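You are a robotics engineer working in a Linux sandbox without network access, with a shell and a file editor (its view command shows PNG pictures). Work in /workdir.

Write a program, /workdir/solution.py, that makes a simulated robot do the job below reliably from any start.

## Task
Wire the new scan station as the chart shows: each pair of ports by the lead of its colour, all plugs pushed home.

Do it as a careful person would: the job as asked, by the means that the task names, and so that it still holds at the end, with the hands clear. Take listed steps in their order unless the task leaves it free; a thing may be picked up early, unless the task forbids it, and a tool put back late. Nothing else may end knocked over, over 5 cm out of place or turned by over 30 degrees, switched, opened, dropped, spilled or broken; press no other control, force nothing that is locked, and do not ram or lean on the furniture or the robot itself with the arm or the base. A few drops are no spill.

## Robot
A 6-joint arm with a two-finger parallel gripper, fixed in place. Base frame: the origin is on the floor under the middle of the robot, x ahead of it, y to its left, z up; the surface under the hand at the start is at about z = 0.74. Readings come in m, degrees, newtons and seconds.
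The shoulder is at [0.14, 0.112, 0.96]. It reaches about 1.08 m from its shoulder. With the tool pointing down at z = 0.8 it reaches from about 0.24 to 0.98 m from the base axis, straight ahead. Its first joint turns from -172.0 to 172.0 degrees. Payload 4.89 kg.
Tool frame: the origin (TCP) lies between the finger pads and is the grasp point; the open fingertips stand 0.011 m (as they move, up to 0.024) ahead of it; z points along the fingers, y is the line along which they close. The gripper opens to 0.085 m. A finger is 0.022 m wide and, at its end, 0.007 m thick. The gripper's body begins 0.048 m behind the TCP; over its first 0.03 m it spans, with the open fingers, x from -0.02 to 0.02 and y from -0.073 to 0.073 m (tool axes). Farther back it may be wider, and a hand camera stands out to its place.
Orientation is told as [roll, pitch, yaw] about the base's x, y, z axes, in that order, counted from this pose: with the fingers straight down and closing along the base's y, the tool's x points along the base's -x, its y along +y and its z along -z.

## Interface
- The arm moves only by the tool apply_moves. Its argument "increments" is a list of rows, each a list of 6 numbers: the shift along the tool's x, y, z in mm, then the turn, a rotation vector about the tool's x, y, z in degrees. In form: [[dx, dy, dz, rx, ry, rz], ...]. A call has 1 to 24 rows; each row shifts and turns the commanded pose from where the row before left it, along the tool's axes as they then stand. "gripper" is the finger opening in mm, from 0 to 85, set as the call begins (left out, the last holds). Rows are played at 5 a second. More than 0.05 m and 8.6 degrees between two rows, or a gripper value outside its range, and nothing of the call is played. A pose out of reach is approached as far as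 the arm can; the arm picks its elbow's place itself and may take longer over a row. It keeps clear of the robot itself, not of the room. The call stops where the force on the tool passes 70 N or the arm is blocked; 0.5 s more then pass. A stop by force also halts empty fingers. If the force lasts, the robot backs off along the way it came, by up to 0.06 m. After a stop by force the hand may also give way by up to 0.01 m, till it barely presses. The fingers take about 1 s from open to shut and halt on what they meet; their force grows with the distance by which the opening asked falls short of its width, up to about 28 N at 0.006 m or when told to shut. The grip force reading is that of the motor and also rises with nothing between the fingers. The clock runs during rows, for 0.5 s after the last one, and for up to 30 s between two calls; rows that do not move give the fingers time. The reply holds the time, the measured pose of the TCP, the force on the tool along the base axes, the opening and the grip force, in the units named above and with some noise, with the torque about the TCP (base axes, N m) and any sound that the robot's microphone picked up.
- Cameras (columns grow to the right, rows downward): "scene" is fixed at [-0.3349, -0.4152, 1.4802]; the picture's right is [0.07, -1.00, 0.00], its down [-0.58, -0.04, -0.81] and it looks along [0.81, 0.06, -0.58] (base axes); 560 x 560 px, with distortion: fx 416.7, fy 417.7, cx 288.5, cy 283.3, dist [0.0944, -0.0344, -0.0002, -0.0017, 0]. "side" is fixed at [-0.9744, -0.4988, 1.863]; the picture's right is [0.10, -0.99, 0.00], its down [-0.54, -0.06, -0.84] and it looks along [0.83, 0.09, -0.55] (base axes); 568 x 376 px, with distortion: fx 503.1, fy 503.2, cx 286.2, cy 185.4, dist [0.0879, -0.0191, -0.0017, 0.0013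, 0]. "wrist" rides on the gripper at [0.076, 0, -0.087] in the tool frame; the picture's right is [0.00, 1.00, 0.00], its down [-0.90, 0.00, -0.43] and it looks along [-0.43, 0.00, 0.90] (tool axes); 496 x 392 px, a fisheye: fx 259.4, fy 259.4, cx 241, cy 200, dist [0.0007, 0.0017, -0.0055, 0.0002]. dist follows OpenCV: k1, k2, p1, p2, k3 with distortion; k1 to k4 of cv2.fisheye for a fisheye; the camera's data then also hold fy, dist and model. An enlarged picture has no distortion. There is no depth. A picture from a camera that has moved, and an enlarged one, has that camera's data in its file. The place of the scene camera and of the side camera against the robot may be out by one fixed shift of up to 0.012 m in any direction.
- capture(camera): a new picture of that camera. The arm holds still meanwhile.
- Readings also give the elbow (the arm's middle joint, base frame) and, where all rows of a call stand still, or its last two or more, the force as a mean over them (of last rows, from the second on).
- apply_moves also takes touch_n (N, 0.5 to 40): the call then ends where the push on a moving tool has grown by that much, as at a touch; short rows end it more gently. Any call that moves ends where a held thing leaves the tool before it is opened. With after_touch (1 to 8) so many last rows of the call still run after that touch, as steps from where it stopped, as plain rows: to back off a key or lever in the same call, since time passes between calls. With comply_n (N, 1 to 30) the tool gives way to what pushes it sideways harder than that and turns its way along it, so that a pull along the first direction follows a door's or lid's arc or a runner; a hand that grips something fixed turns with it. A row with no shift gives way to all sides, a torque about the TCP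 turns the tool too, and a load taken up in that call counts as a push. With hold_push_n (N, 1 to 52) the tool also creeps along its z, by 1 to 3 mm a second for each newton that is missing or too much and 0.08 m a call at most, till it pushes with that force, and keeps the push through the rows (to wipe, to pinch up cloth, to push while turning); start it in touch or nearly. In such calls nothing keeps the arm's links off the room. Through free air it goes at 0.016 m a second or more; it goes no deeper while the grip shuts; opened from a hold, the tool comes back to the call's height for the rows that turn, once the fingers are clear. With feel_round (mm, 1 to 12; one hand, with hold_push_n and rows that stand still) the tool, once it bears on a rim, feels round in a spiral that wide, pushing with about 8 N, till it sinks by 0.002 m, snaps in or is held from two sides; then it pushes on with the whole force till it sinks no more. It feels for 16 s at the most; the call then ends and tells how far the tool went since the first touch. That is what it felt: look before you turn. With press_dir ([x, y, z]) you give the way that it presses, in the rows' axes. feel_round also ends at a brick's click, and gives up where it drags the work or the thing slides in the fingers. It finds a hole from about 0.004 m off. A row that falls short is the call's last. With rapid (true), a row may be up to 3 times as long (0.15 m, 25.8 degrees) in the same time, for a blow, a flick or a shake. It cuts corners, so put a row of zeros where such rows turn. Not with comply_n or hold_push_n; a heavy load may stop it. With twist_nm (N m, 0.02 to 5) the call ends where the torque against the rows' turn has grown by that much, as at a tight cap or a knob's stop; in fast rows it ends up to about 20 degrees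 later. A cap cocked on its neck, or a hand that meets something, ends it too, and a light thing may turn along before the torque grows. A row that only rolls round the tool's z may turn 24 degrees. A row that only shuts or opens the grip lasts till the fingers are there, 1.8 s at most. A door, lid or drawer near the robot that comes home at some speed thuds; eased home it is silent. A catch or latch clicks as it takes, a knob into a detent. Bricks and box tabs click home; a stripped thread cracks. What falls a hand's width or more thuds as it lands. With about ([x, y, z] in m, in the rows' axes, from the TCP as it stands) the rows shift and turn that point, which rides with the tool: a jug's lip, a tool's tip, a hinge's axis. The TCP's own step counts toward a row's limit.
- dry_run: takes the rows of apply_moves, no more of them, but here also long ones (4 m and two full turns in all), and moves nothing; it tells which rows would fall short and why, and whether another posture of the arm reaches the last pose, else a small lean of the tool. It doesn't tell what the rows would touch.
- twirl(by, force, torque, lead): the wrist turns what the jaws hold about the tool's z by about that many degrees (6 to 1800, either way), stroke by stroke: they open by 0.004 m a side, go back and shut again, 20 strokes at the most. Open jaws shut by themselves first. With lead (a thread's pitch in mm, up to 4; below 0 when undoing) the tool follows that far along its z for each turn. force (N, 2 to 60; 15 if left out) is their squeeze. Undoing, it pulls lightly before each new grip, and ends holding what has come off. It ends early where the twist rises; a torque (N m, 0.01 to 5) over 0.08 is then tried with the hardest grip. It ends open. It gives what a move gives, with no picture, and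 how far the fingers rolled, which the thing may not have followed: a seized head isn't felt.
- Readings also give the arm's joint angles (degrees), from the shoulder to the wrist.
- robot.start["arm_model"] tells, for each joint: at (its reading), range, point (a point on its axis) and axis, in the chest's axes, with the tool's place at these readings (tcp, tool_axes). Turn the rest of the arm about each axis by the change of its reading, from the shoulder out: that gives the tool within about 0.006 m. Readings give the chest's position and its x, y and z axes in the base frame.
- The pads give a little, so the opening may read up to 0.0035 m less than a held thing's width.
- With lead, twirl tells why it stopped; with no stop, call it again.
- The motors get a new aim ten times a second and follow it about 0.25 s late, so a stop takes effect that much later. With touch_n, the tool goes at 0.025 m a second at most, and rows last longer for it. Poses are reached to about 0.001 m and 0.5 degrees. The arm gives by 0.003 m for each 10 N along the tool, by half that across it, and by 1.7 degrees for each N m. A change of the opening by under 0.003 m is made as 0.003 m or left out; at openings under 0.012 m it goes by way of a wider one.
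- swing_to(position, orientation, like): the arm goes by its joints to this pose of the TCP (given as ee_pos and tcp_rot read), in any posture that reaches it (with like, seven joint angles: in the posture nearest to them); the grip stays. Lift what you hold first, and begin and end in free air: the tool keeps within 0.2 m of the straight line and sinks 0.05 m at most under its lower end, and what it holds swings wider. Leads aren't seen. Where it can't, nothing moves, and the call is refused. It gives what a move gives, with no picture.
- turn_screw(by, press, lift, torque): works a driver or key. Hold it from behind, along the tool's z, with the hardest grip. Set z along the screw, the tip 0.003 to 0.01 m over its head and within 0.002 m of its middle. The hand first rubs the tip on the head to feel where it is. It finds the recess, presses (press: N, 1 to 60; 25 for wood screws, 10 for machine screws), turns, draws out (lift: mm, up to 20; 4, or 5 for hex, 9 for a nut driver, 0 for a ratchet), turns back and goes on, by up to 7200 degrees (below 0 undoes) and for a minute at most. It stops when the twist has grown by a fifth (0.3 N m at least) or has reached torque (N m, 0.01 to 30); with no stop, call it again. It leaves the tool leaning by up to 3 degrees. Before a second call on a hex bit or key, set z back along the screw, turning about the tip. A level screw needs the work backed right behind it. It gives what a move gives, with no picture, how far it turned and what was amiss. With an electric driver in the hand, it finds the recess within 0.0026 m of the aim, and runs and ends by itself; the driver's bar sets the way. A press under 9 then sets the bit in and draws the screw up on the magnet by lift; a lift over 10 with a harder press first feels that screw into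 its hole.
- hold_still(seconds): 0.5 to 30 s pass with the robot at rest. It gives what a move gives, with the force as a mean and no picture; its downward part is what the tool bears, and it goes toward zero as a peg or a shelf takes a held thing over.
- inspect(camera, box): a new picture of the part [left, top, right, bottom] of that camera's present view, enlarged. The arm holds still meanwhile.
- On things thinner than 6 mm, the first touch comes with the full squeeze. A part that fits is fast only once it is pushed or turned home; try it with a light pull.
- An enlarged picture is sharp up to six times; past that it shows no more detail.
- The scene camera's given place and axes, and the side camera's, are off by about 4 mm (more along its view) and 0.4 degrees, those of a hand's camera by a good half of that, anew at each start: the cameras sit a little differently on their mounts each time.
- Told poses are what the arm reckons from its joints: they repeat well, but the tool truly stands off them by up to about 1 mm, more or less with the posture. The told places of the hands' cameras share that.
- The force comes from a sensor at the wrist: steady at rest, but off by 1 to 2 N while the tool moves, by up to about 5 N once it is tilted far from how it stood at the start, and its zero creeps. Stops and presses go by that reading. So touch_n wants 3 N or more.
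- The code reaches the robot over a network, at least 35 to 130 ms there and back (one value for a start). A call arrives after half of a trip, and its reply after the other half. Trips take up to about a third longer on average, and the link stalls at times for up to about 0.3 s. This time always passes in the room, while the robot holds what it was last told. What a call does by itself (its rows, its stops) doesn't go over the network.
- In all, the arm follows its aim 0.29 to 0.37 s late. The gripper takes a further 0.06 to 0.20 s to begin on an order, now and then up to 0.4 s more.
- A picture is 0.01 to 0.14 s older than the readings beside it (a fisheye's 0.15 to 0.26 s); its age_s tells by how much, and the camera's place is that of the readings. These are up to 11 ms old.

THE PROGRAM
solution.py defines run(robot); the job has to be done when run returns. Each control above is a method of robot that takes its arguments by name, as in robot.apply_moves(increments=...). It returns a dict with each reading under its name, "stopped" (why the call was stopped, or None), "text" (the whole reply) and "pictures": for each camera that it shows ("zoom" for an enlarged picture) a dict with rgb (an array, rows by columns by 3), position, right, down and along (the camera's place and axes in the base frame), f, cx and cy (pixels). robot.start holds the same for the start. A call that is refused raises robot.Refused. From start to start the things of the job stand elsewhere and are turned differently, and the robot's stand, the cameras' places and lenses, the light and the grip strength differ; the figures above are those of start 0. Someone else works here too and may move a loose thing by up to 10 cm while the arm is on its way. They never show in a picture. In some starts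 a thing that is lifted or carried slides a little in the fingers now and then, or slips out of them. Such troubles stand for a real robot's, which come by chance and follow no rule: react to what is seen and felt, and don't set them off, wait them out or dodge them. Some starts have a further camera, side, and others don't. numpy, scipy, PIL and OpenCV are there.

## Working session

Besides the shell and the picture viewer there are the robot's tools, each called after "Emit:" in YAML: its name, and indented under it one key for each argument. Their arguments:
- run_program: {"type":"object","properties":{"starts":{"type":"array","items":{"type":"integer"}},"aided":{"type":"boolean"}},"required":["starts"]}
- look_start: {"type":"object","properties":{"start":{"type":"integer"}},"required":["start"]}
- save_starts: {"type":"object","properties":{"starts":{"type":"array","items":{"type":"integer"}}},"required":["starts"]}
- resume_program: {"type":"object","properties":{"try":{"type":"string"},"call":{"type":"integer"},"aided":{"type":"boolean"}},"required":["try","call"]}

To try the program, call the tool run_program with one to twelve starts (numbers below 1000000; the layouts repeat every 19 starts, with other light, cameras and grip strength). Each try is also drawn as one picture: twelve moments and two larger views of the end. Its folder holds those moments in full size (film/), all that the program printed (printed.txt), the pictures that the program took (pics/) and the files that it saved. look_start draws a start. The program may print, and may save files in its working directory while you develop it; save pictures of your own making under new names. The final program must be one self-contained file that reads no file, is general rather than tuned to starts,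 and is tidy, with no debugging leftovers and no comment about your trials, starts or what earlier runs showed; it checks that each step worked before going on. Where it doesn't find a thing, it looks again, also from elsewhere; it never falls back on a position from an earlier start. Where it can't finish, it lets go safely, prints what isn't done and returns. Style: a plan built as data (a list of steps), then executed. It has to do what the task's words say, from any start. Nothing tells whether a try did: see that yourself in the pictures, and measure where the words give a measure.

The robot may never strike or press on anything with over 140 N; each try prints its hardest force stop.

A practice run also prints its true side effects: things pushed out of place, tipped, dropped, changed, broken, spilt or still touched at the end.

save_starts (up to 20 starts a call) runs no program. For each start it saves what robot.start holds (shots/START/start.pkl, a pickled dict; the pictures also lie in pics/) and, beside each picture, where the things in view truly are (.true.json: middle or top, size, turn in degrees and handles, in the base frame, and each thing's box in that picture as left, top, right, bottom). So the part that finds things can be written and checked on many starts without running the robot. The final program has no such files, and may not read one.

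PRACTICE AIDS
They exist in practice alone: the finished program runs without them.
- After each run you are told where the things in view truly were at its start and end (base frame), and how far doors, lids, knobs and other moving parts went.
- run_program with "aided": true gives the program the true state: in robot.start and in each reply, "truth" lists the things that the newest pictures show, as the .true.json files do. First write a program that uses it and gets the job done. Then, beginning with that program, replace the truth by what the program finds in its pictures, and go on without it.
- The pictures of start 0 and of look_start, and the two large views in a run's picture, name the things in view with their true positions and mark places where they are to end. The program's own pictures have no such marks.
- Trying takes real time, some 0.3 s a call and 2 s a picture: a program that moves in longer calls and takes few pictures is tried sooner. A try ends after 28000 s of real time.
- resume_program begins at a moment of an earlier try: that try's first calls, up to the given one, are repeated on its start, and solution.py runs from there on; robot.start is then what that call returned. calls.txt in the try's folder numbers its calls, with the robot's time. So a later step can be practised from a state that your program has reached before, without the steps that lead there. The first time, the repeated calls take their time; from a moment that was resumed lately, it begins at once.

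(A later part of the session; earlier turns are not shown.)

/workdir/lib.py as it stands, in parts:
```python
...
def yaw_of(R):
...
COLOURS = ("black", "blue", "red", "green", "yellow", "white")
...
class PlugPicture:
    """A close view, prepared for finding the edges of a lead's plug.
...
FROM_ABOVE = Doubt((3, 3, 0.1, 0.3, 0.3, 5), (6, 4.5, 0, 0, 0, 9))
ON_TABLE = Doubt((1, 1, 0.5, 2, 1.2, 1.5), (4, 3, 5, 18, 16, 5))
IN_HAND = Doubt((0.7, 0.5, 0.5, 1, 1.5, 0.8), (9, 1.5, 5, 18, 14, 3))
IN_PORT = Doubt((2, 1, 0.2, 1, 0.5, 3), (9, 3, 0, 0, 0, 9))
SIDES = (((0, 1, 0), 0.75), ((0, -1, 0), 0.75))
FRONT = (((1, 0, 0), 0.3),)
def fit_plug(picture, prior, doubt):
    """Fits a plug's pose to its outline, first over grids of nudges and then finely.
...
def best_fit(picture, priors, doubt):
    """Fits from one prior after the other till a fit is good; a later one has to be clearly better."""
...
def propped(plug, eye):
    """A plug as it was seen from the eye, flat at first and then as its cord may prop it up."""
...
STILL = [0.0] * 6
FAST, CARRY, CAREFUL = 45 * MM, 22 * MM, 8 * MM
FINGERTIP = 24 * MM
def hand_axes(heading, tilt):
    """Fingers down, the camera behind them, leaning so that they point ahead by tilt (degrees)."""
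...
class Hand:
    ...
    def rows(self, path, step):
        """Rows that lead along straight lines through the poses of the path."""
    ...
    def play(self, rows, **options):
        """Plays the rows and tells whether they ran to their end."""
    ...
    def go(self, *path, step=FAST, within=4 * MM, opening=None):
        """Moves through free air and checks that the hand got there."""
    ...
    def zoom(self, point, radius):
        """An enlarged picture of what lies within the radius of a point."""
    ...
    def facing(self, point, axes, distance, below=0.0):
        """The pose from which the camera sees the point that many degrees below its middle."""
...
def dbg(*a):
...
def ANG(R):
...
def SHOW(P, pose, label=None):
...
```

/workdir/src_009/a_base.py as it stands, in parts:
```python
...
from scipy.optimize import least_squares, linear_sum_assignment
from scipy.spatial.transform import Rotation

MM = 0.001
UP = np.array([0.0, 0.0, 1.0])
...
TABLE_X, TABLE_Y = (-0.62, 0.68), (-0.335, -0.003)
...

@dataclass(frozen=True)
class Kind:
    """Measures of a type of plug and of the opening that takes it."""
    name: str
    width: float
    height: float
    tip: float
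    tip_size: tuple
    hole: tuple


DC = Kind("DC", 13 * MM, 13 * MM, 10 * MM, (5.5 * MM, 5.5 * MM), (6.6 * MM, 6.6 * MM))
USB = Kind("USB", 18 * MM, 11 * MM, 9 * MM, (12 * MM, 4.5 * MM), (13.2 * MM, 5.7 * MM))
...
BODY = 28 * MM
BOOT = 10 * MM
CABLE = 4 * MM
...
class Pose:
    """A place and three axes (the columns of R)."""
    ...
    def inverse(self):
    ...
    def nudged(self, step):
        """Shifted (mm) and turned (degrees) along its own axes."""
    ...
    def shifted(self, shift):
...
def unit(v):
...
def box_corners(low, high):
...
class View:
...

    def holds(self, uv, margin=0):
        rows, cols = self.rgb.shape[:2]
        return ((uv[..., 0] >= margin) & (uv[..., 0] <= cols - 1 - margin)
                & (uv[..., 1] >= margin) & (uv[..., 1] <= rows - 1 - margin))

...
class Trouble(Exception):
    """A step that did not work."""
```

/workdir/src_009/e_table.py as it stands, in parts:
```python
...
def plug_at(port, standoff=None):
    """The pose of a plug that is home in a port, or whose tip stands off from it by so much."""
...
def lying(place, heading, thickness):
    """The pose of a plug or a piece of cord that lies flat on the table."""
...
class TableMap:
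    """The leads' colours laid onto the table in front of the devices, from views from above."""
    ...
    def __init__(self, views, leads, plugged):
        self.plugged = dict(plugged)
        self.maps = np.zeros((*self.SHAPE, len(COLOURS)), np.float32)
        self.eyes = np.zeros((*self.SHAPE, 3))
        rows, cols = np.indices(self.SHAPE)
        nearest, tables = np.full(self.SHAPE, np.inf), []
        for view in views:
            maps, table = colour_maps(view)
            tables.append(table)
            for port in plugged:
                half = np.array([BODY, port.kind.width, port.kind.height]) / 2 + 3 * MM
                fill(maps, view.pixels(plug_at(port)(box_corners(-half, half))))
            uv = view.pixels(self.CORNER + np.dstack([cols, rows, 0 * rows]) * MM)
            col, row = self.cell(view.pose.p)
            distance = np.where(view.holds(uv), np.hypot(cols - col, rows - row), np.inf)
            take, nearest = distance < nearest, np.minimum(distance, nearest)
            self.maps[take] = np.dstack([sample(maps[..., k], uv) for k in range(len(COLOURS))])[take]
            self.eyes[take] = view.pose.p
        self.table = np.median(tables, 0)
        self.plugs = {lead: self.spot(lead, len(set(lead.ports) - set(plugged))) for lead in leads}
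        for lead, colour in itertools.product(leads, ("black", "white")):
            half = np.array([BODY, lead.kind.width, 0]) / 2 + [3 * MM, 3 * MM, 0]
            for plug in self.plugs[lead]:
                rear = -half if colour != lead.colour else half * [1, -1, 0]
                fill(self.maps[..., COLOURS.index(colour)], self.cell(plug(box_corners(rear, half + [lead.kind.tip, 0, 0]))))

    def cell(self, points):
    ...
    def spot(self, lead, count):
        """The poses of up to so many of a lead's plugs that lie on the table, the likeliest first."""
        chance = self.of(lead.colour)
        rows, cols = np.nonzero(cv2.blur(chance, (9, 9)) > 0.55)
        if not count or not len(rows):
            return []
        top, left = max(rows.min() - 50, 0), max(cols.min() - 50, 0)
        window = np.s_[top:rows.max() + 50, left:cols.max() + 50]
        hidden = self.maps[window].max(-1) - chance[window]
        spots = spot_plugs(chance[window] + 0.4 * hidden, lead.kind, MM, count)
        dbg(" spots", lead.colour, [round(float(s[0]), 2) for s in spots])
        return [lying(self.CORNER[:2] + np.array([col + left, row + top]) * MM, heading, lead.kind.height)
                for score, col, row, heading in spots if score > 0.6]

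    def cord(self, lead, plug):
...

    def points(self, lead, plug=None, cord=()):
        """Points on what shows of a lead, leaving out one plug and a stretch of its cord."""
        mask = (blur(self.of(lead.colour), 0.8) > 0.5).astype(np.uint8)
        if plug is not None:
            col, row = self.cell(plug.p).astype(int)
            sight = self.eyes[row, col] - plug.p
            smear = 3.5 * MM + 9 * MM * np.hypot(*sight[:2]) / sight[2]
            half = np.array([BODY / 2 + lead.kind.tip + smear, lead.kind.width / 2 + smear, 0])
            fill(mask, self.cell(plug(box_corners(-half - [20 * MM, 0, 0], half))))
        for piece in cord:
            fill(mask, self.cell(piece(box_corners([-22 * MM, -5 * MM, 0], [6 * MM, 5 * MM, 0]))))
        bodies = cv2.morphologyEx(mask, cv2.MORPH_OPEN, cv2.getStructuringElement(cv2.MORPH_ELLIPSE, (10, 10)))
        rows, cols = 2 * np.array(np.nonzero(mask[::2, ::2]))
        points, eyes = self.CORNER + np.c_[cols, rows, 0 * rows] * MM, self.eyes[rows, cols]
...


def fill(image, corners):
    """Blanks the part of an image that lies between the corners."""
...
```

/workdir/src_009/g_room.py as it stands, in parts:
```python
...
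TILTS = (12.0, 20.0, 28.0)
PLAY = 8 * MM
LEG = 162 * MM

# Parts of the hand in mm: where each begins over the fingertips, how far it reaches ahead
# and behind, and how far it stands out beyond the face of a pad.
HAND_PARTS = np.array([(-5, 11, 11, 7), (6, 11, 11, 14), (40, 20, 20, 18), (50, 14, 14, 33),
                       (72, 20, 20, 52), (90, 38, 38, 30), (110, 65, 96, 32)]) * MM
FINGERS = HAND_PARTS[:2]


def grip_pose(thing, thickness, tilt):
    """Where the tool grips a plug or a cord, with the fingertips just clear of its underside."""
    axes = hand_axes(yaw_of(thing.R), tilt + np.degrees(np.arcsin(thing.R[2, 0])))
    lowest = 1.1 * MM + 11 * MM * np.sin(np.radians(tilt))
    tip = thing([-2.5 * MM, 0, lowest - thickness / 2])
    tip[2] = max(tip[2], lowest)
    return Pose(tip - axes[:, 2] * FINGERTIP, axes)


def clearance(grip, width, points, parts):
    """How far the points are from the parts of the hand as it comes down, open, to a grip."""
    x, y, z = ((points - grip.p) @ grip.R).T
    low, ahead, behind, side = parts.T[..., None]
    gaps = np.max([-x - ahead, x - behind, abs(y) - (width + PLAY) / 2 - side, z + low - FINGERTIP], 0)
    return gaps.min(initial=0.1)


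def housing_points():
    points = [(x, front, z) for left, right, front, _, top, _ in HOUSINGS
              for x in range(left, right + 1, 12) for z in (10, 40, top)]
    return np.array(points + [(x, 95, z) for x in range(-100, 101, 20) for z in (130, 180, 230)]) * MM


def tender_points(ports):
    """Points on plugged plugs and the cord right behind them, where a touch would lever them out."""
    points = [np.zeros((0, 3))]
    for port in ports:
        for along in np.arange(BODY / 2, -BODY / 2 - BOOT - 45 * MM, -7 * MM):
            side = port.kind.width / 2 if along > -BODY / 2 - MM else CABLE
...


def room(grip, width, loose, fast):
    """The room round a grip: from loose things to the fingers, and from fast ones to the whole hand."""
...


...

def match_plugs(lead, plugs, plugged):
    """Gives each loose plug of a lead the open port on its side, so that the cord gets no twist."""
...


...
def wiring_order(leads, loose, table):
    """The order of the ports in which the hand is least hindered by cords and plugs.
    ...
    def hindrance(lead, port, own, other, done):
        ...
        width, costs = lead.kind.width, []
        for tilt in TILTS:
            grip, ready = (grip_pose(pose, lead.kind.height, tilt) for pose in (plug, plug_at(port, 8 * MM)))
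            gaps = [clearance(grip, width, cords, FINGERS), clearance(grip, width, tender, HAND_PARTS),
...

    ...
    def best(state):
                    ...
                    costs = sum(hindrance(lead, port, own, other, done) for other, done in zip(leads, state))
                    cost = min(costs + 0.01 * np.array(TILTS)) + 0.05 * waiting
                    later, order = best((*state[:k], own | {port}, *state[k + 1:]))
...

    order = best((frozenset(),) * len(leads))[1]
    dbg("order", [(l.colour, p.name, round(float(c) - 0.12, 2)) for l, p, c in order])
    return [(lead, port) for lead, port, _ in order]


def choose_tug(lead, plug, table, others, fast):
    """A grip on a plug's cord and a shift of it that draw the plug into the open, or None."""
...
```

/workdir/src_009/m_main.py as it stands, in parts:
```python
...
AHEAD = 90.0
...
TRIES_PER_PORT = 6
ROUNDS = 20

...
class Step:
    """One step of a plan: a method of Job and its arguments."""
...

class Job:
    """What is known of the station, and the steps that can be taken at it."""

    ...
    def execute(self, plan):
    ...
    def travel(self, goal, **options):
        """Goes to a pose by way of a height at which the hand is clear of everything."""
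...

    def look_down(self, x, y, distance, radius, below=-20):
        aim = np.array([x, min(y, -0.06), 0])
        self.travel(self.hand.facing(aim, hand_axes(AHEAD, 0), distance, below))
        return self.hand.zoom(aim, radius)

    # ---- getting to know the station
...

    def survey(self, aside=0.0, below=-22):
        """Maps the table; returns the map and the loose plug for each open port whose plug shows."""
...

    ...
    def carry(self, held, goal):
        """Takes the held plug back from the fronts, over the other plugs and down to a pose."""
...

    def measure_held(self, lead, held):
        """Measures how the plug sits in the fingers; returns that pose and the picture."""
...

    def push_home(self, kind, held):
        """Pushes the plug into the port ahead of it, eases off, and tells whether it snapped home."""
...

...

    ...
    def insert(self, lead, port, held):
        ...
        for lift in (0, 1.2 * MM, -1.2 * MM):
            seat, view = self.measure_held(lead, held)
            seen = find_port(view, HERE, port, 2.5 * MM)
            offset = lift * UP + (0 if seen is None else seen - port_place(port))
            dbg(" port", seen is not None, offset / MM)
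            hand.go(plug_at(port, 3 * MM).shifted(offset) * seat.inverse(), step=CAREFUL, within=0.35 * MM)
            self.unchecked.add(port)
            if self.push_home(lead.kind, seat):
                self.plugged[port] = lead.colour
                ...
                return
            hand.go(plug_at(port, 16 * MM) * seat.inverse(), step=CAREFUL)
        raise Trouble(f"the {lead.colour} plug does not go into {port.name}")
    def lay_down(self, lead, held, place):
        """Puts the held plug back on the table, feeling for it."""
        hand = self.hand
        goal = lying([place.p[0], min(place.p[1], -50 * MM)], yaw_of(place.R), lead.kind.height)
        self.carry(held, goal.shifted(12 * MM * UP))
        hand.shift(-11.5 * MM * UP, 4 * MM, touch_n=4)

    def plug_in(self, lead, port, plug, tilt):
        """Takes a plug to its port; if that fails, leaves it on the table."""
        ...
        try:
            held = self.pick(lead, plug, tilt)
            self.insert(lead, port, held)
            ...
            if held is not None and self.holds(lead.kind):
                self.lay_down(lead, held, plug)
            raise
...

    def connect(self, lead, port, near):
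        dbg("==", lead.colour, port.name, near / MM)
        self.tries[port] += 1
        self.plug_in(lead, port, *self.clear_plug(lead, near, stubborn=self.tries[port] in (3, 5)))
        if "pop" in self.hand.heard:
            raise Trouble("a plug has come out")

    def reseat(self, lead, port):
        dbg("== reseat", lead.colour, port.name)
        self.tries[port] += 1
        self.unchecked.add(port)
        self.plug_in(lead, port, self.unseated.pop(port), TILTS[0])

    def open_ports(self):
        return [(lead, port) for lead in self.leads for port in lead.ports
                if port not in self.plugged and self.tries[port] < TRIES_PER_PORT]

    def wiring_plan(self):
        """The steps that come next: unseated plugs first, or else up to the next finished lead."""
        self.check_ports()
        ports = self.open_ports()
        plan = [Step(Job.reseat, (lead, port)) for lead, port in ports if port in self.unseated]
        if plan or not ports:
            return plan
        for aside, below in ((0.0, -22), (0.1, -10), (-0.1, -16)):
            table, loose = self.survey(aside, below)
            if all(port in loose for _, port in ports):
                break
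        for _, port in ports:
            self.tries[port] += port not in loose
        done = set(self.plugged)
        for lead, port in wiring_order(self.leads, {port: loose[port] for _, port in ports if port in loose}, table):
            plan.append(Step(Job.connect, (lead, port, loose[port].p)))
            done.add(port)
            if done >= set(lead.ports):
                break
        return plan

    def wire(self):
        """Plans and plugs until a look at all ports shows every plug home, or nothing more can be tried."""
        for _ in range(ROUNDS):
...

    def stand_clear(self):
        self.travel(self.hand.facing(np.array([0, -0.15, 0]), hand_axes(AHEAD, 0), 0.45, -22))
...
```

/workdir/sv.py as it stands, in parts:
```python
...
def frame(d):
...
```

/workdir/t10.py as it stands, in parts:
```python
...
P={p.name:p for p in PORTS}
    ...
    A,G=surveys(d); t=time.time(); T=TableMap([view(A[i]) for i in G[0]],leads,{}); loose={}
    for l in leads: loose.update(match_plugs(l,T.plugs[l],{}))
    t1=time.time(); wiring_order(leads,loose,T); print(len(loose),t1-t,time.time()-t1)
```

View /workdir/tmp/fits0.png

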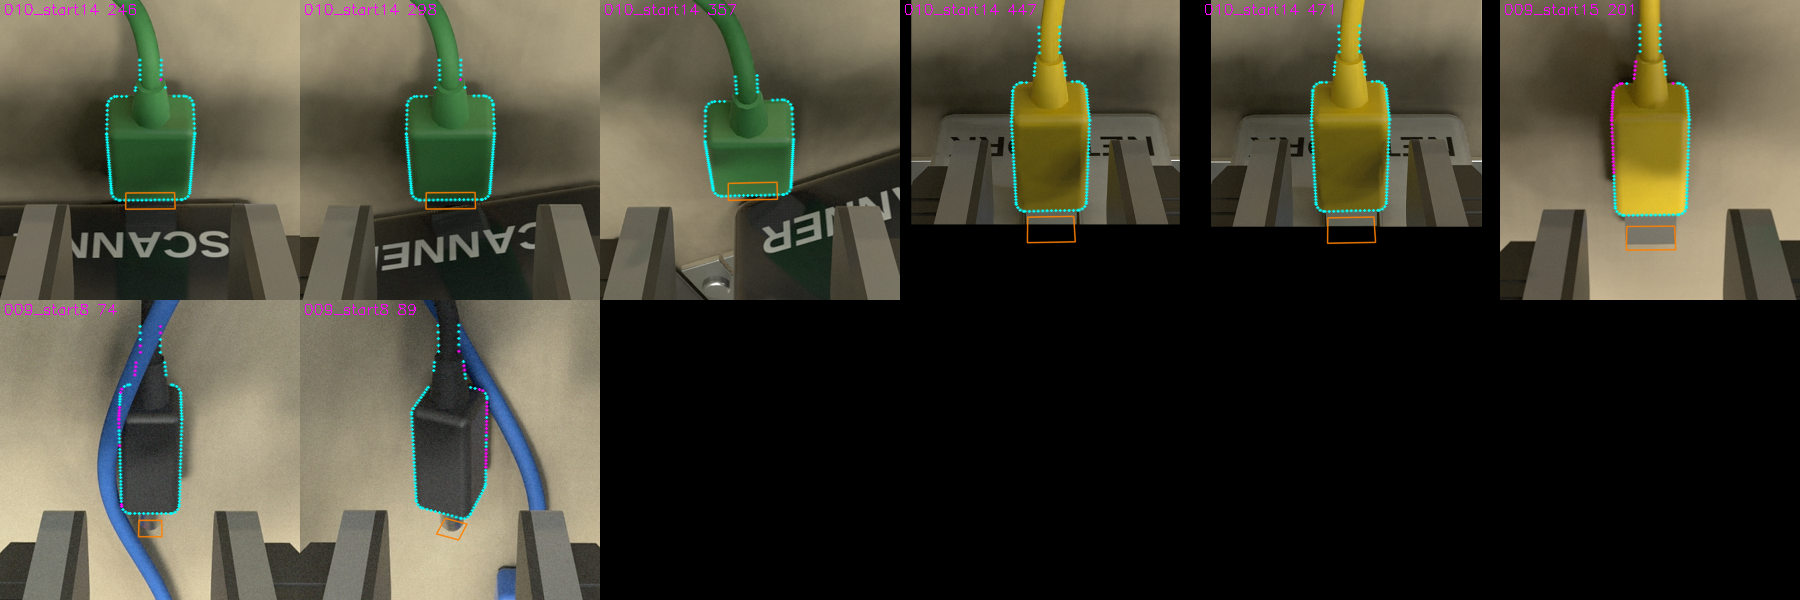

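```bash
cd /workdir && python3 - <<'E'
s=open('src/e_table.py').read()
s=s.replace('''        self.plugs = {lead: self.spot(lead, len(set(lead.ports) - set(plugged))) for lead in leads}
        for lead, colour in itertools.product(leads, ("black", "white")):
            half = np.array([BODY, lead.kind.width, 0]) / 2 + [3 * MM, 3 * MM, 0]
            for plug in self.plugs[lead]:
                rear = -half if colour != lead.colour else half * [1, -1, 0]
                fill(self.maps[..., COLOURS.index(colour)], self.cell(plug(box_corners(rear, half + [lead.kind.tip, 0, 0]))))
''','''        self.spots = {lead: self.spot(lead, len(set(lead.ports) - set(plugged))) for lead in leads}
        for lead, colour in itertools.product(leads, ("black", "white")):
            half = np.array([BODY, lead.kind.width, 0]) / 2 + [3 * MM, 3 * MM, 0]
            corners = box_corners(-half if colour != lead.colour else half * [1, -1, 0], half + [lead.kind.tip, 0, 0])
            for plug in self.plugs(lead):
                fill(self.maps[..., COLOURS.index(colour)], self.cell(plug(corners)))
''')
s=s.replace('''"""The poses of up to so many of a lead's plugs that lie on the table, the likeliest first."""''','''"""The scores and poses of up to so many of a lead's plugs on the table, the likeliest first."""''')
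s=s.replace('''        return [lying(self.CORNER[:2] + np.array([col + left, row + top]) * MM, heading, lead.kind.height)
                for score, col, row, heading in spots if score > 0.6]
''','''        return [(score, lying(self.CORNER[:2] + np.array([col + left, row + top]) * MM, heading, lead.kind.height))
                for score, col, row, heading in spots]

    def plugs(self, lead, faint=False):
        """The loose plugs of a lead that show well, or also those that show only faintly."""
        return [plug for score, plug in self.spots[lead] if faint or score > 0.6]
''')
s=s.replace('''    def points(self, lead, plug=None, cord=()):
        """Points on what shows of a lead, leaving out one plug and a stretch of its cord."""''','''    def points(self, lead, plug=None, cord=(), cords=True):
        """Points on what shows of a lead, or of its plugs alone, leaving out one plug and a stretch of its cord."""''')
s=s.replace("np.nonzero(mask[::2, ::2])","np.nonzero((mask if cords else bodies)[::2, ::2])")
open('src/e_table.py','w').write(s)

s=open('src/g_room.py').read()
a=s.index('TILTS = '); b=s.index('def clearance')
s=s[:a]+'''PLAY = 8 * MM
CORD_GRIP = CABLE + 4 * MM
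LEG = 162 * MM
CORD = 414 * MM

# Parts of the hand in mm: where each begins over the fingertips, how far it reaches ahead
# and behind, and how far it stands out beyond the face of a pad.
HAND_PARTS = np.array([(-5, 11, 11, 7), (6, 11, 11, 14), (40, 20, 20, 18), (50, 14, 14, 33),
                       (72, 20, 20, 52), (90, 38, 38, 30), (110, 65, 96, 32)]) * MM
FINGERS = HAND_PARTS[:2]


@dataclass(frozen=True)
class Way:
    """A way to grip: how far the hand leans, and whether its fingertips stay above cords on the table."""
    tilt: float
    raised: bool = False


PLUG_WAYS = (Way(12), Way(20), Way(12, True), Way(28), Way(20, True))
CORD_WAYS = (Way(0), Way(12), Way(24))


def grip_pose(thing, thickness, way):
    """Where the tool grips a plug or a cord."""
    tilt = way.tilt + max(np.degrees(np.arcsin(thing.R[2, 0])), 0)
    axes = hand_axes(yaw_of(thing.R), tilt)
    tip = thing([-2.5 * MM, 0, -0.22 * thickness])
    tip[2] = max(tip[2], (4.6 if way.raised else 1.1) * MM + 11 * MM * np.sin(np.radians(tilt)))
    return Pose(tip - axes[:, 2] * FINGERTIP, axes)


'''+s[b:]
s=s.replace("-BODY / 2 - BOOT - 45 * MM, -7 * MM)","-BODY / 2 - BOOT - 20 * MM, -7 * MM)")
a=s.index('def room('); b=s.index('def match_plugs')
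s=s[:a]+'''class Clutter:
    """Points on what is round a loose plug and a stretch of its cord.

    loose is every other plug and cord, riding what of it lies across the plug, high what a
    fingertip cannot pass over, and fast what the hand must not touch at all.
    """

    def __init__(self, table, lead, plug, cord=()):
        self.loose, bodies = (np.concatenate([table.points(other, cords=cords) if other is not lead
                                              else table.points(lead, plug, cord, cords) for other in table.spots])
                              for cords in (True, False))
        x, y, _ = plug.inverse()(self.loose).T
        side = np.where(abs(x) < BODY / 2, lead.kind.width / 2 - MM, CABLE / 2)
        self.riding = self.loose[(x < BODY / 2 + lead.kind.tip) & (x > -BODY / 2 - BOOT) & (abs(y) < side)]
        self.high = np.r_[bodies, self.loose[cdist(self.loose, self.riding).min(1, initial=1) < 22 * MM]]
        self.fast = np.r_[housing_points(), tender_points(table.plugged)]

    def safety(self, grip, width):
        return clearance(grip, width, self.fast, HAND_PARTS) - 3 * MM

    def room(self, grip, width, raised=False):
        return min(clearance(grip, width, self.high if raised else self.loose, FINGERS), self.safety(grip, width))

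    def choose(self, thing, width, thickness, ways):
        """The first way that has room, or else the safe one with the most, and its room; None if none is safe."""
        grips = {way: grip_pose(thing, thickness, way) for way in ways}
        rooms = {way: self.room(grip, width, way.raised) for way, grip in grips.items() if self.safety(grip, width) > 0}
        way = max(rooms, key=lambda way: min(rooms[way], 1.5 * MM), default=None)
        return way, rooms.get(way, -np.inf)


'''+s[b:]
s=s.replace('''        for tilt in TILTS:
            grip, ready = (grip_pose(pose, lead.kind.height, tilt) for pose in (plug, plug_at(port, 8 * MM)))''','''        for way in PLUG_WAYS[:2]:
            grip, ready = (grip_pose(pose, lead.kind.height, way) for pose in (plug, plug_at(port, 8 * MM)))''')
s=s.replace("cost = min(costs + 0.01 * np.array(TILTS)) + 0.05 * waiting","cost = min(costs + [0, 0.08]) + 0.08 * waiting")
s=s.replace("round(float(c) - 0.12, 2)","round(float(c), 2)")
a=s.index('def choose_tug')
s=s[:a]+'''def choose_tug(lead, plug, table):
    """The best grip on a plug's cord and its end after a shift that draws the plug into the open.

    Returns both and whether the grip has room and frees the plug; None if no grip is safe.
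    """
    cord = table.cord(lead, plug)
    clutter = Clutter(table, lead, plug, cord)
    anchors = [plug_at(port)([-BODY / 2 - BOOT, 0, 0]) for port in lead.ports if port in table.plugged]
    choices = []
    for k, piece in list(enumerate(cord))[2::2]:
        way, space = clutter.choose(piece, CORD_GRIP, CABLE, CORD_WAYS)
        if way is None:
            continue
        grip = grip_pose(piece, CABLE, way)
        for back, side in itertools.product(range(0, 81, 20), range(-75, 76, 15) if k <= 12 else [0]):
            shift = piece.R @ [-back * MM, side * MM, 0]
            end = grip.shifted(shift)
            taut = any(np.linalg.norm(piece.p + shift - anchor)
                       > max(CORD - (50 + 6 * k) * MM, np.linalg.norm(piece.p - anchor)) for anchor in anchors)
            if taut or np.hypot(back, side) < 25 or clutter.safety(end, CORD_GRIP) < 2 * MM:
                continue
            moved = plug.shifted(plug.R @ [-back * MM, side * MM * (1 - k / 40), 0])
            gained = min(clutter.room(grip_pose(moved, lead.kind.height, PLUG_WAYS[0]), lead.kind.width),
                         moved.p[1] - TABLE_Y[0] - 40 * MM)
            worth = (min(gained, 12 * MM) + 2 * min(space, 2 * MM) + 0.3 * min(clutter.room(end, CORD_GRIP), 0)
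                     - 0.04 * np.linalg.norm(shift) - 0.25 * MM * k)
            choices.append((worth, grip, end, space > 0 and gained > 0, (len(cord), k, back, side, way.tilt, round(space / MM, 1), round(gained / MM, 1))))
    if choices: dbg(" tug", max(choices, key=lambda choice: choice[0])[4])
    return max(choices, key=lambda choice: choice[0])[1:4] if choices else None
'''
open('src/g_room.py','w').write(s)

s=open('src/a_base.py').read()
s=s.replace("from scipy.spatial.transform","from scipy.spatial.distance import cdist\nfrom scipy.spatial.transform")
open('src/a_base.py','w').write(s)

s=open('src/m_main.py').read()
s=s.replace("ROUNDS = 20","ROUNDS = 45")
s=s.replace('''    def look_down(self, x, y, distance, radius, below=-20):
        aim = np.array([x, min(y, -0.06), 0])
        self.travel(self.hand.facing(aim, hand_axes(AHEAD, 0), distance, below))
        return self.hand.zoom(aim, radius)
''','''    def look_down(self, aim, distance, radius, below=-20):
        self.travel(self.hand.facing(np.array(aim), hand_axes(AHEAD, 0), distance, below))
        return self.hand.zoom(np.array(aim), radius)
''')
a=s.index('    def survey('); b=s.index('    def holds(')
s=s[:a]+'''    def survey(self, aside, below):
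        """Maps the table; returns the map and the loose plug for each open port whose plug shows."""
        places = sorted((0.33, 0.02, -0.3), reverse=self.hand.pose.p[0] > 0)
        views = [self.look_down((x + aside, -0.15, 0), 0.45, 0.2, below) for x in places]
        table, loose = TableMap(views, self.leads, self.plugged), {}
        self.table = table.table
        for lead in self.leads:
            loose.update(match_plugs(lead, table.plugs(lead, self.elusive(lead)), self.plugged))
        return table, {port: plug for port, plug in loose.items() if self.tries[port] < TRIES_PER_PORT}

    def elusive(self, lead):
        return any(self.tries[port] > 1 for port in lead.ports if port not in self.plugged)

    def check_ports(self):
        """Looks at the ports that are in doubt, to see which plugs are home."""
        if "pop" in self.hand.heard:
            self.hand.heard.discard("pop")
            self.unchecked |= set(self.plugged)
        for middle in sorted((-0.256, 0.0, 0.264), reverse=self.hand.pose.p[0] > 0):
            jobs = [(lead, port) for lead in self.leads for port in lead.ports
                    if port in self.unchecked and abs(port.x - middle) < 0.1]
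            view = self.look_down((middle, -0.06, 0), 0.3, 0.115) if jobs else None
            for lead, port in jobs:
                plug, gap = self.plug_in_port(view, lead, port)
                if port not in self.plugged or gap > 1.5 * MM:
                    plug, gap = self.plug_in_port(self.look_down(plug_at(port).p, 0.2, 0.04, -15), lead, port)
                if port not in self.plugged or gap > 2 * MM:
                    self.plugged.pop(port, None)
                    if plug is not None:
                        self.unseated[port] = plug
                self.unchecked.discard(port)

    def plug_in_port(self, view, lead, port):
        """The pose of the plug that a view shows in a port, or None, and how far it stands out."""
        picture = PlugPicture(view, lead, self.table, FRONT)
        plug, support = fit_plug(picture, plug_at(port), IN_PORT)
        dbg(" in port", port.name, (plug.p - plug_at(port).p) / MM, ANG(plug.R), support); SHOW(picture, plug)
        return (plug, plug_at(port).p[1] - plug.p[1]) if support > 0.55 else (None, np.inf)

    # ---- handling a plug

    def examine(self, lead, near):
        """Looks at a loose plug from above; returns its pose, the map round it, and the camera's place."""
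        view = self.look_down((near[0], min(near[1] - 0.02, -0.06), 0), 0.3, 0.115)
        table = TableMap([view], self.leads, self.plugged)
        plugs = table.plugs(lead, self.elusive(lead))
        if not plugs:
            raise Trouble(f"the {lead.colour} plug is not where it was")
        guess = min(plugs, key=lambda plug: np.linalg.norm(plug.p - near))
        picture = PlugPicture(view, lead, table.table)
        plug, support = fit_plug(picture, guess, FROM_ABOVE)
        dbg(" above", plug.p / MM, ANG(plug.R), support, "moved", (plug.p - near) / MM); SHOW(picture, plug)
        if len(set(lead.ports) - set(self.plugged)) > 1 and np.linalg.norm(plug.p - near) > 25 * MM:
            raise Trouble(f"the {lead.colour} lead has moved")
        self.table = table.table
        return plug if support > 0.4 else guess, table, view.pose.p

    def descend(self, grip, short):
        """Lowers the open fingers to a grip, feeling for anything that stops them more than short of it."""
        hand = self.hand
        hand.go(grip.nudged([0, 0, -16, 0, 0, 0]), step=CARRY, within=1 * MM)
        hand.play(hand.rows([grip], 4 * MM) + [STILL] * 2, touch_n=6)
        dbg(" landed", hand.stopped is None, (hand.pose.p - grip.p) / MM)
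        if np.linalg.norm(hand.pose.p - grip.p) > short:
            raise Trouble("a finger landed on something")

    def let_go(self, width):
        """Opens the fingers a little and draws them up along their length."""
        hand = self.hand
        hand.grip(width + PLAY)
        hand.go(hand.pose.nudged([0, 0, -48, 0, 0, 0]), step=CARRY)

    def tug(self, grip, end):
        """Takes a lead by its cord and draws it over the table."""
        hand = self.hand
        self.travel(grip.nudged([0, 0, -48, 0, 0, 0]), opening=CORD_GRIP + PLAY)
        try:
            self.descend(grip, 2 * MM)
            hand.grip(0)
            dbg(" cord", hand.opening / MM)
            if hand.opening < 1 * MM:
                raise Trouble("the fingers missed the cord")
            hand.go(grip.shifted(7 * MM * UP), end.shifted(7 * MM * UP), end.shifted(3 * MM * UP), step=CAREFUL)
        finally:
            self.let_go(CORD_GRIP)

    def clear_plug(self, lead, near, stubborn):
        """Finds a loose plug and draws it into the open if need be; returns how to take it."""
        for tugs in range(4):
            plug, table, eye = self.examine(lead, near)
            clutter = Clutter(table, lead, plug)
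            way, space = clutter.choose(plug, lead.kind.width, lead.kind.height, PLUG_WAYS)
            dbg(" room", way, space / MM, "riding", len(clutter.riding))
            urgent = way is None or (stubborn and tugs == 0)
            tug = choose_tug(lead, plug, table) if tugs < 3 and (urgent or space <= 0) else None
            if tug is None or not (urgent or tug.promising):
                break
            self.tug(tug.grip, tug.end)
            near = plug.p + tug.end.p - tug.grip.p
        if way is None:
            raise Trouble(f"there is no room to grip the {lead.colour} plug")
        return Approach(propped(plug, eye), way, len(clutter.riding) > 0)

    def pick(self, lead, approach):
        """Grips a plug after a close look; returns its pose in the tool's frame."""
        hand, kind, way, plug = self.hand, lead.kind, approach.way, approach.poses[0]
        self.travel(grip_pose(plug, kind.height, way).nudged([0, 0, -48, 0, 0, 0]), opening=kind.width + PLAY)
        picture = PlugPicture(hand.zoom(plug.p, 0.036), lead, self.table)
        plug, support = best_fit(picture, approach.poses, ON_TABLE)
        dbg(" close", plug.p / MM, ANG(plug.R), support); fit_plug(picture, plug, ON_TABLE); SHOW(picture, plug)
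        if support < 0.55:
            raise Trouble(f"the {lead.colour} plug does not show clearly")
        self.descend(grip_pose(plug, kind.height, way), (2 if way.raised else 4.5) * MM)
        hand.grip(0)
        held = hand.pose.inverse() * plug
        dbg(" grip", hand.opening / MM, held.p / MM)
        if abs(hand.opening - kind.width) > 1.5 * MM:
            raise Trouble("the fingers do not hold the plug alone")
        if approach.covered:
            hand.go(hand.pose.shifted(1 * MM * UP - 25 * MM * unit(plug.R[:, 0] * [1, 1, 0])), step=CAREFUL)
        ahead = unit(held.R[:, 0] * [1, 0, 1])
        return Pose(held.p * [1, 0, 1], np.array([ahead, [0, 1, 0], np.cross(ahead, [0, 1, 0])]).T)

'''+s[b:]
a=s.index('    def measure_held('); b=s.index('    def push_home(')
s=s[:a]+'''    def measure_held(self, lead, port, held):
        """Measures how the plug sits in the fingers; returns that pose and the picture."""
        hand = self.hand
        guess = hand.pose * held
        view = hand.zoom(guess([4 * MM, 0, 0]), 0.03)
        picture = PlugPicture(view, lead, self.table, SIDES)
        plug, support = best_fit(picture, [guess.nudged([0, 0, 0, 0, droop, 0]) for droop in (0, 20, -20)], IN_HAND)
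        change = guess.inverse() * plug  # DEV
        dbg(" held", change.p / MM, ANG(change.R), support); fit_plug(picture, plug, IN_HAND); SHOW(picture, plug)
        if not self.holds(lead.kind) or support < 0.6:
            raise Trouble(f"the {lead.colour} plug does not show in the fingers")
        seat = hand.pose.inverse() * plug
        home = plug_at(port) * seat.inverse()
        firm = seat.p[0] > -12 * MM and seat.p[2] < FINGERTIP + 4.5 * MM
        fits = 7 < np.degrees(np.arcsin(home.R[1, 2])) < 45 and home([-11 * MM, 0, FINGERTIP])[1] < -1.5 * MM
        if not (firm and fits):
            raise Trouble(f"the {lead.colour} plug has slid in the fingers")
        return seat, view

'''+s[b:]
s=s.replace('''            seat, view = self.measure_held(lead, held)
''','''            held, view = self.measure_held(lead, port, held)
''').replace('''plug_at(port, 3 * MM).shifted(offset) * seat.inverse()''','''plug_at(port, 3 * MM).shifted(offset) * held.inverse()''').replace("self.push_home(lead.kind, seat)","self.push_home(lead.kind, held)").replace("hand.go(plug_at(port, 16 * MM) * seat.inverse(), step=CAREFUL)","hand.go(plug_at(port, 16 * MM) * held.inverse(), step=CAREFUL)")
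s=s.replace("min(place.p[1], -50 * MM)","min(place.p[1], -80 * MM)")
s=s.replace('''        self.carry(held, goal.shifted(12 * MM * UP))
        hand.shift(-11.5 * MM * UP, 4 * MM, touch_n=4)''','''        self.carry(held, goal.shifted(18 * MM * UP))
        hand.shift(-17.5 * MM * UP, 4 * MM, touch_n=4)''')
s=s.replace('''    def plug_in(self, lead, port, plug, tilt):''','''    def plug_in(self, lead, port, approach):''').replace("held = self.pick(lead, plug, tilt)","held = self.pick(lead, approach)").replace("self.lay_down(lead, held, plug)","self.lay_down(lead, held, approach.poses[0])")
a=s.index('    def connect('); b=s.index('    def stand_clear(')
s=s[:a]+'''    def connect(self, lead, port, near):
        dbg("==", lead.colour, port.name, near / MM)
        self.tries[port] += 1
        self.plug_in(lead, port, self.clear_plug(lead, near, stubborn=self.tries[port] in (3, 5)))

    def reseat(self, lead, port):
        dbg("==", lead.colour, port.name, "reseat")
        self.tries[port] += 1
        self.unchecked.add(port)
        self.plug_in(lead, port, Approach([self.unseated.pop(port)], PLUG_WAYS[0], False))

    def open_ports(self):
        return [(lead, port) for lead in self.leads for port in lead.ports
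                if port not in self.plugged and self.tries[port] < TRIES_PER_PORT]

    def wiring_plan(self):
        """The steps that are left as things lie now: unseated plugs first, or else the loose ones."""
        ports = self.open_ports()
        plan = [Step(Job.reseat, (lead, port)) for lead, port in ports if port in self.unseated]
        if plan:
            return plan
        surveys = []
        for aside, below in ((0.0, -22), (0.1, -10), (-0.1, -16)):
            surveys.append(self.survey(aside, below))
            table, loose = max(surveys, key=lambda survey: len(survey[1]))
            if len(loose) == len(ports):
                break
        if not loose:
            self.tries.update(port for _, port in ports)
            raise Trouble("a loose plug does not show")
        return [Step(Job.connect, (lead, port, loose[port].p)) for lead, port in wiring_order(self.leads, loose, table)]

    def wire(self):
        """Takes the first step of a fresh plan until a look at all ports leaves nothing to be tried."""
        for _ in range(ROUNDS):
            try:
                if not self.open_ports():
                    self.unchecked |= set(self.plugged)
                self.check_ports()
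                if not self.open_ports():
                    return
                self.execute(self.wiring_plan()[:1])
            except Trouble as trouble:
                print(f"Trying again: {trouble}.")
                dbg("TROUBLE", trouble)

'''+s[b:]
s=s.replace('''class Job:
''','''@dataclass(frozen=True)
class Approach:
    """How to take a plug: the poses that it may have, the way to grip it, and whether a cord lies on it."""
    poses: list
    way: Way
    covered: bool


class Job:
''')
s=s.replace("from __x","")
open('src/m_main.py','w').write(s)

s=open('src/g_room.py').read()
s=s.replace('''def choose_tug(lead, plug, table):
    """The best grip on a plug's cord and its end after a shift that draws the plug into the open.

    Returns both and whether the grip has room and frees the plug; None if no grip is safe.
    """''','''@dataclass(frozen=True)
class Tug:
    """A grip on a cord, where it ends, what that is worth, and whether it has room and frees the plug."""
    grip: Pose
    end: Pose
    worth: float
    promising: bool
    info: tuple  # DEV


def choose_tug(lead, plug, table):
    """The best tug at a plug's cord for drawing the plug into the open, or None if none is safe."""''')
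s=s.replace("choices.append((worth, grip, end, space > 0 and gained > 0, (","choices.append(Tug(grip, end, worth, space > 0 and gained > 0, (")
s=s.replace('''    if choices: dbg(" tug", max(choices, key=lambda choice: choice[0])[4])
    return max(choices, key=lambda choice: choice[0])[1:4] if choices else None''','''    if choices: dbg(" tug", max(choices, key=lambda tug: tug.worth).info)
    return max(choices, key=lambda tug: tug.worth, default=None)''')
open('src/g_room.py','w').write(s)
E
sed -i 's/T.plugs\[l\]/T.plugs(l)/' t10.py pv.py; ./build.sh
cat > t12.py <<'E'
# grip and tug choice, and port check, on recorded tries
import sys,re,lib,time
from sv import *
from t10 import leads,P
lib.dbg=lambda *a: print('    ',*a) if a[0]==' tug' else None
for d in sys.argv[1:]:
    A=views(d); L=open(d+('/dbg.txt' if os.path.exists(d+'/dbg.txt') else '/printed.txt')).read().split('\n'); plugged={}; seen=set(); gaps=[]
    for ln in L:
        m=re.match(r'\[c(\d+) t\d+\] == (\w+) ([A-Z0-9 ]+?) \[',ln)
        if m: lead=[l for l in leads if l.colour==m[2]][0]; port=P[m[3]]
        if 'snap' in ln: plugged[port]=lead.colour
        m=re.match(r'\[c(\d+) t\d+\]  above \[(.*?)\] \[(.*?)\] (\S+)',ln)
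        if m:
            c=int(m[1]); plug=Pose(np.array(m[2].split(),float)*MM,Rotation.from_euler('ZYX',np.array(m[3].split(),float),degrees=True).as_matrix())
            key=tuple(np.round(plug.p*200))
            if key in seen: continue
            seen.add(key); T=TableMap([view(A[c])],leads,plugged); table=T.table; C=Clutter(T,lead,plug); way,sp=C.choose(plug,lead.kind.width,lead.kind.height,PLUG_WAYS)
            if way!=PLUG_WAYS[0] or sp<0 or len(C.riding):
                print(d[5:],c,lead.colour,np.round(plug.p/MM),way,round(sp/MM,1),len(C.riding)); t=time.time()
                if sp<=0: choose_tug(lead,plug,T)
        m=re.match(r'\[c(\d+) t\d+\]  in port ([A-Z0-9 ]+?) \[(.*?)\]',ln)
        if m and '009' in d:
            pt=P[m[2]]; l=[l for l in leads if pt in l.ports][0]; p,s=fit_plug(PlugPicture(view(A[int(m[1])]),l,table,FRONT),plug_at(pt),IN_PORT); gaps.append((round((p.p-plug_at(pt).p)[1]/MM,1),round(s,2)))
    print(np.array(gaps).T)
E
python3 t12.py runs/009_start*
```

```text
009_start0 67 blue [-167. -132.    6.] Way(tilt=12, raised=True) 53.4 0
009_start0 188 green [ 58. -75.   6.] Way(tilt=20, raised=True) 6.1 0
[[0.8        1.         0.7        0.9        0.4        0.9
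  0.8        0.6        0.6        1.         0.6       ]
 [1.         0.93000001 1.         1.         0.91000003 1.
  0.95999998 1.         0.99000001 0.99000001 0.98000002]]
009_start14 88 green [ 53. -80.   6.] Way(tilt=12, raised=True) 7.1 0
009_start14 97 green [  74. -149.    6.] Way(tilt=20, raised=True) -9.8 42
      tug (24, 2, 60, 30, 0, np.float64(1.8), np.float64(14.4))
009_start14 106 green [  65. -159.    6.] Way(tilt=20, raised=True) -4.7 15
      tug (24, 2, 40, 15, 0, np.float64(14.4), np.float64(17.1))
009_start14 157 blue [-147. -112.    6.] Way(tilt=12, raised=True) 36.8 0
009_start14 229 black [-303.  -95.    6.] Way(tilt=12, raised=True) 25.4 0
[[ 0.8        -0.6         0.5        -0.6         0.7        -0.4
  -0.2         0.5         0.8         1.          0.5         0.6       ]
 [ 0.95999998  1.          0.98000002  1.          1.          1.
   1.          0.99000001  1.          0.87        1.          1.        ]]
009_start15 216 yellow [236. -89.   7.] Way(tilt=12, raised=True) 25.7 0
[[ 0.7         0.4         0.8         0.6         0.7         0.6
  -0.8        -0.7         0.6         0.7         0.6         0.7       ]
 [ 0.99000001  1.          0.99000001  0.94        1.          1.
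   0.99000001  1.          1.          0.81999999  1.          1.        ]]
009_start8 72 black [-219. -202.    6.] Way(tilt=20, raised=True) -3.1 12
009_start8 87 black [-186. -184.    6.] Way(tilt=12, raised=True) 31.8 0
009_start8 118 black [-187. -182.    6.] Way(tilt=12, raised=True) 80.6 0
009_start8 127 black [-185. -247.    6.] Way(tilt=28, raised=False) -3.6 0
      tug (14, 10, 0, -45, 0, np.float64(3.1), np.float64(13.9))
009_start8 136 black [-198. -287.    6.] Way(tilt=12, raised=False) -5.4 0
      tug (15, 10, 60, 45, 0, np.float64(2.3), np.float64(13.5))
009_start8 145 black [-255. -252.    6.] Way(tilt=12, raised=True) 5.0 0
009_start8 337 green [ 133. -101.    6.] Way(tilt=28, raised=False) 0.1 11
[[0.5        0.5        0.5        0.8        0.7        0.7
  0.2        0.6        0.5        0.8        0.6        0.8       ]
 [0.94999999 1.         0.98000002 0.92000002 1.         0.99000001
  1.         0.99000001 1.         0.97000003 1.         1.        ]]
```

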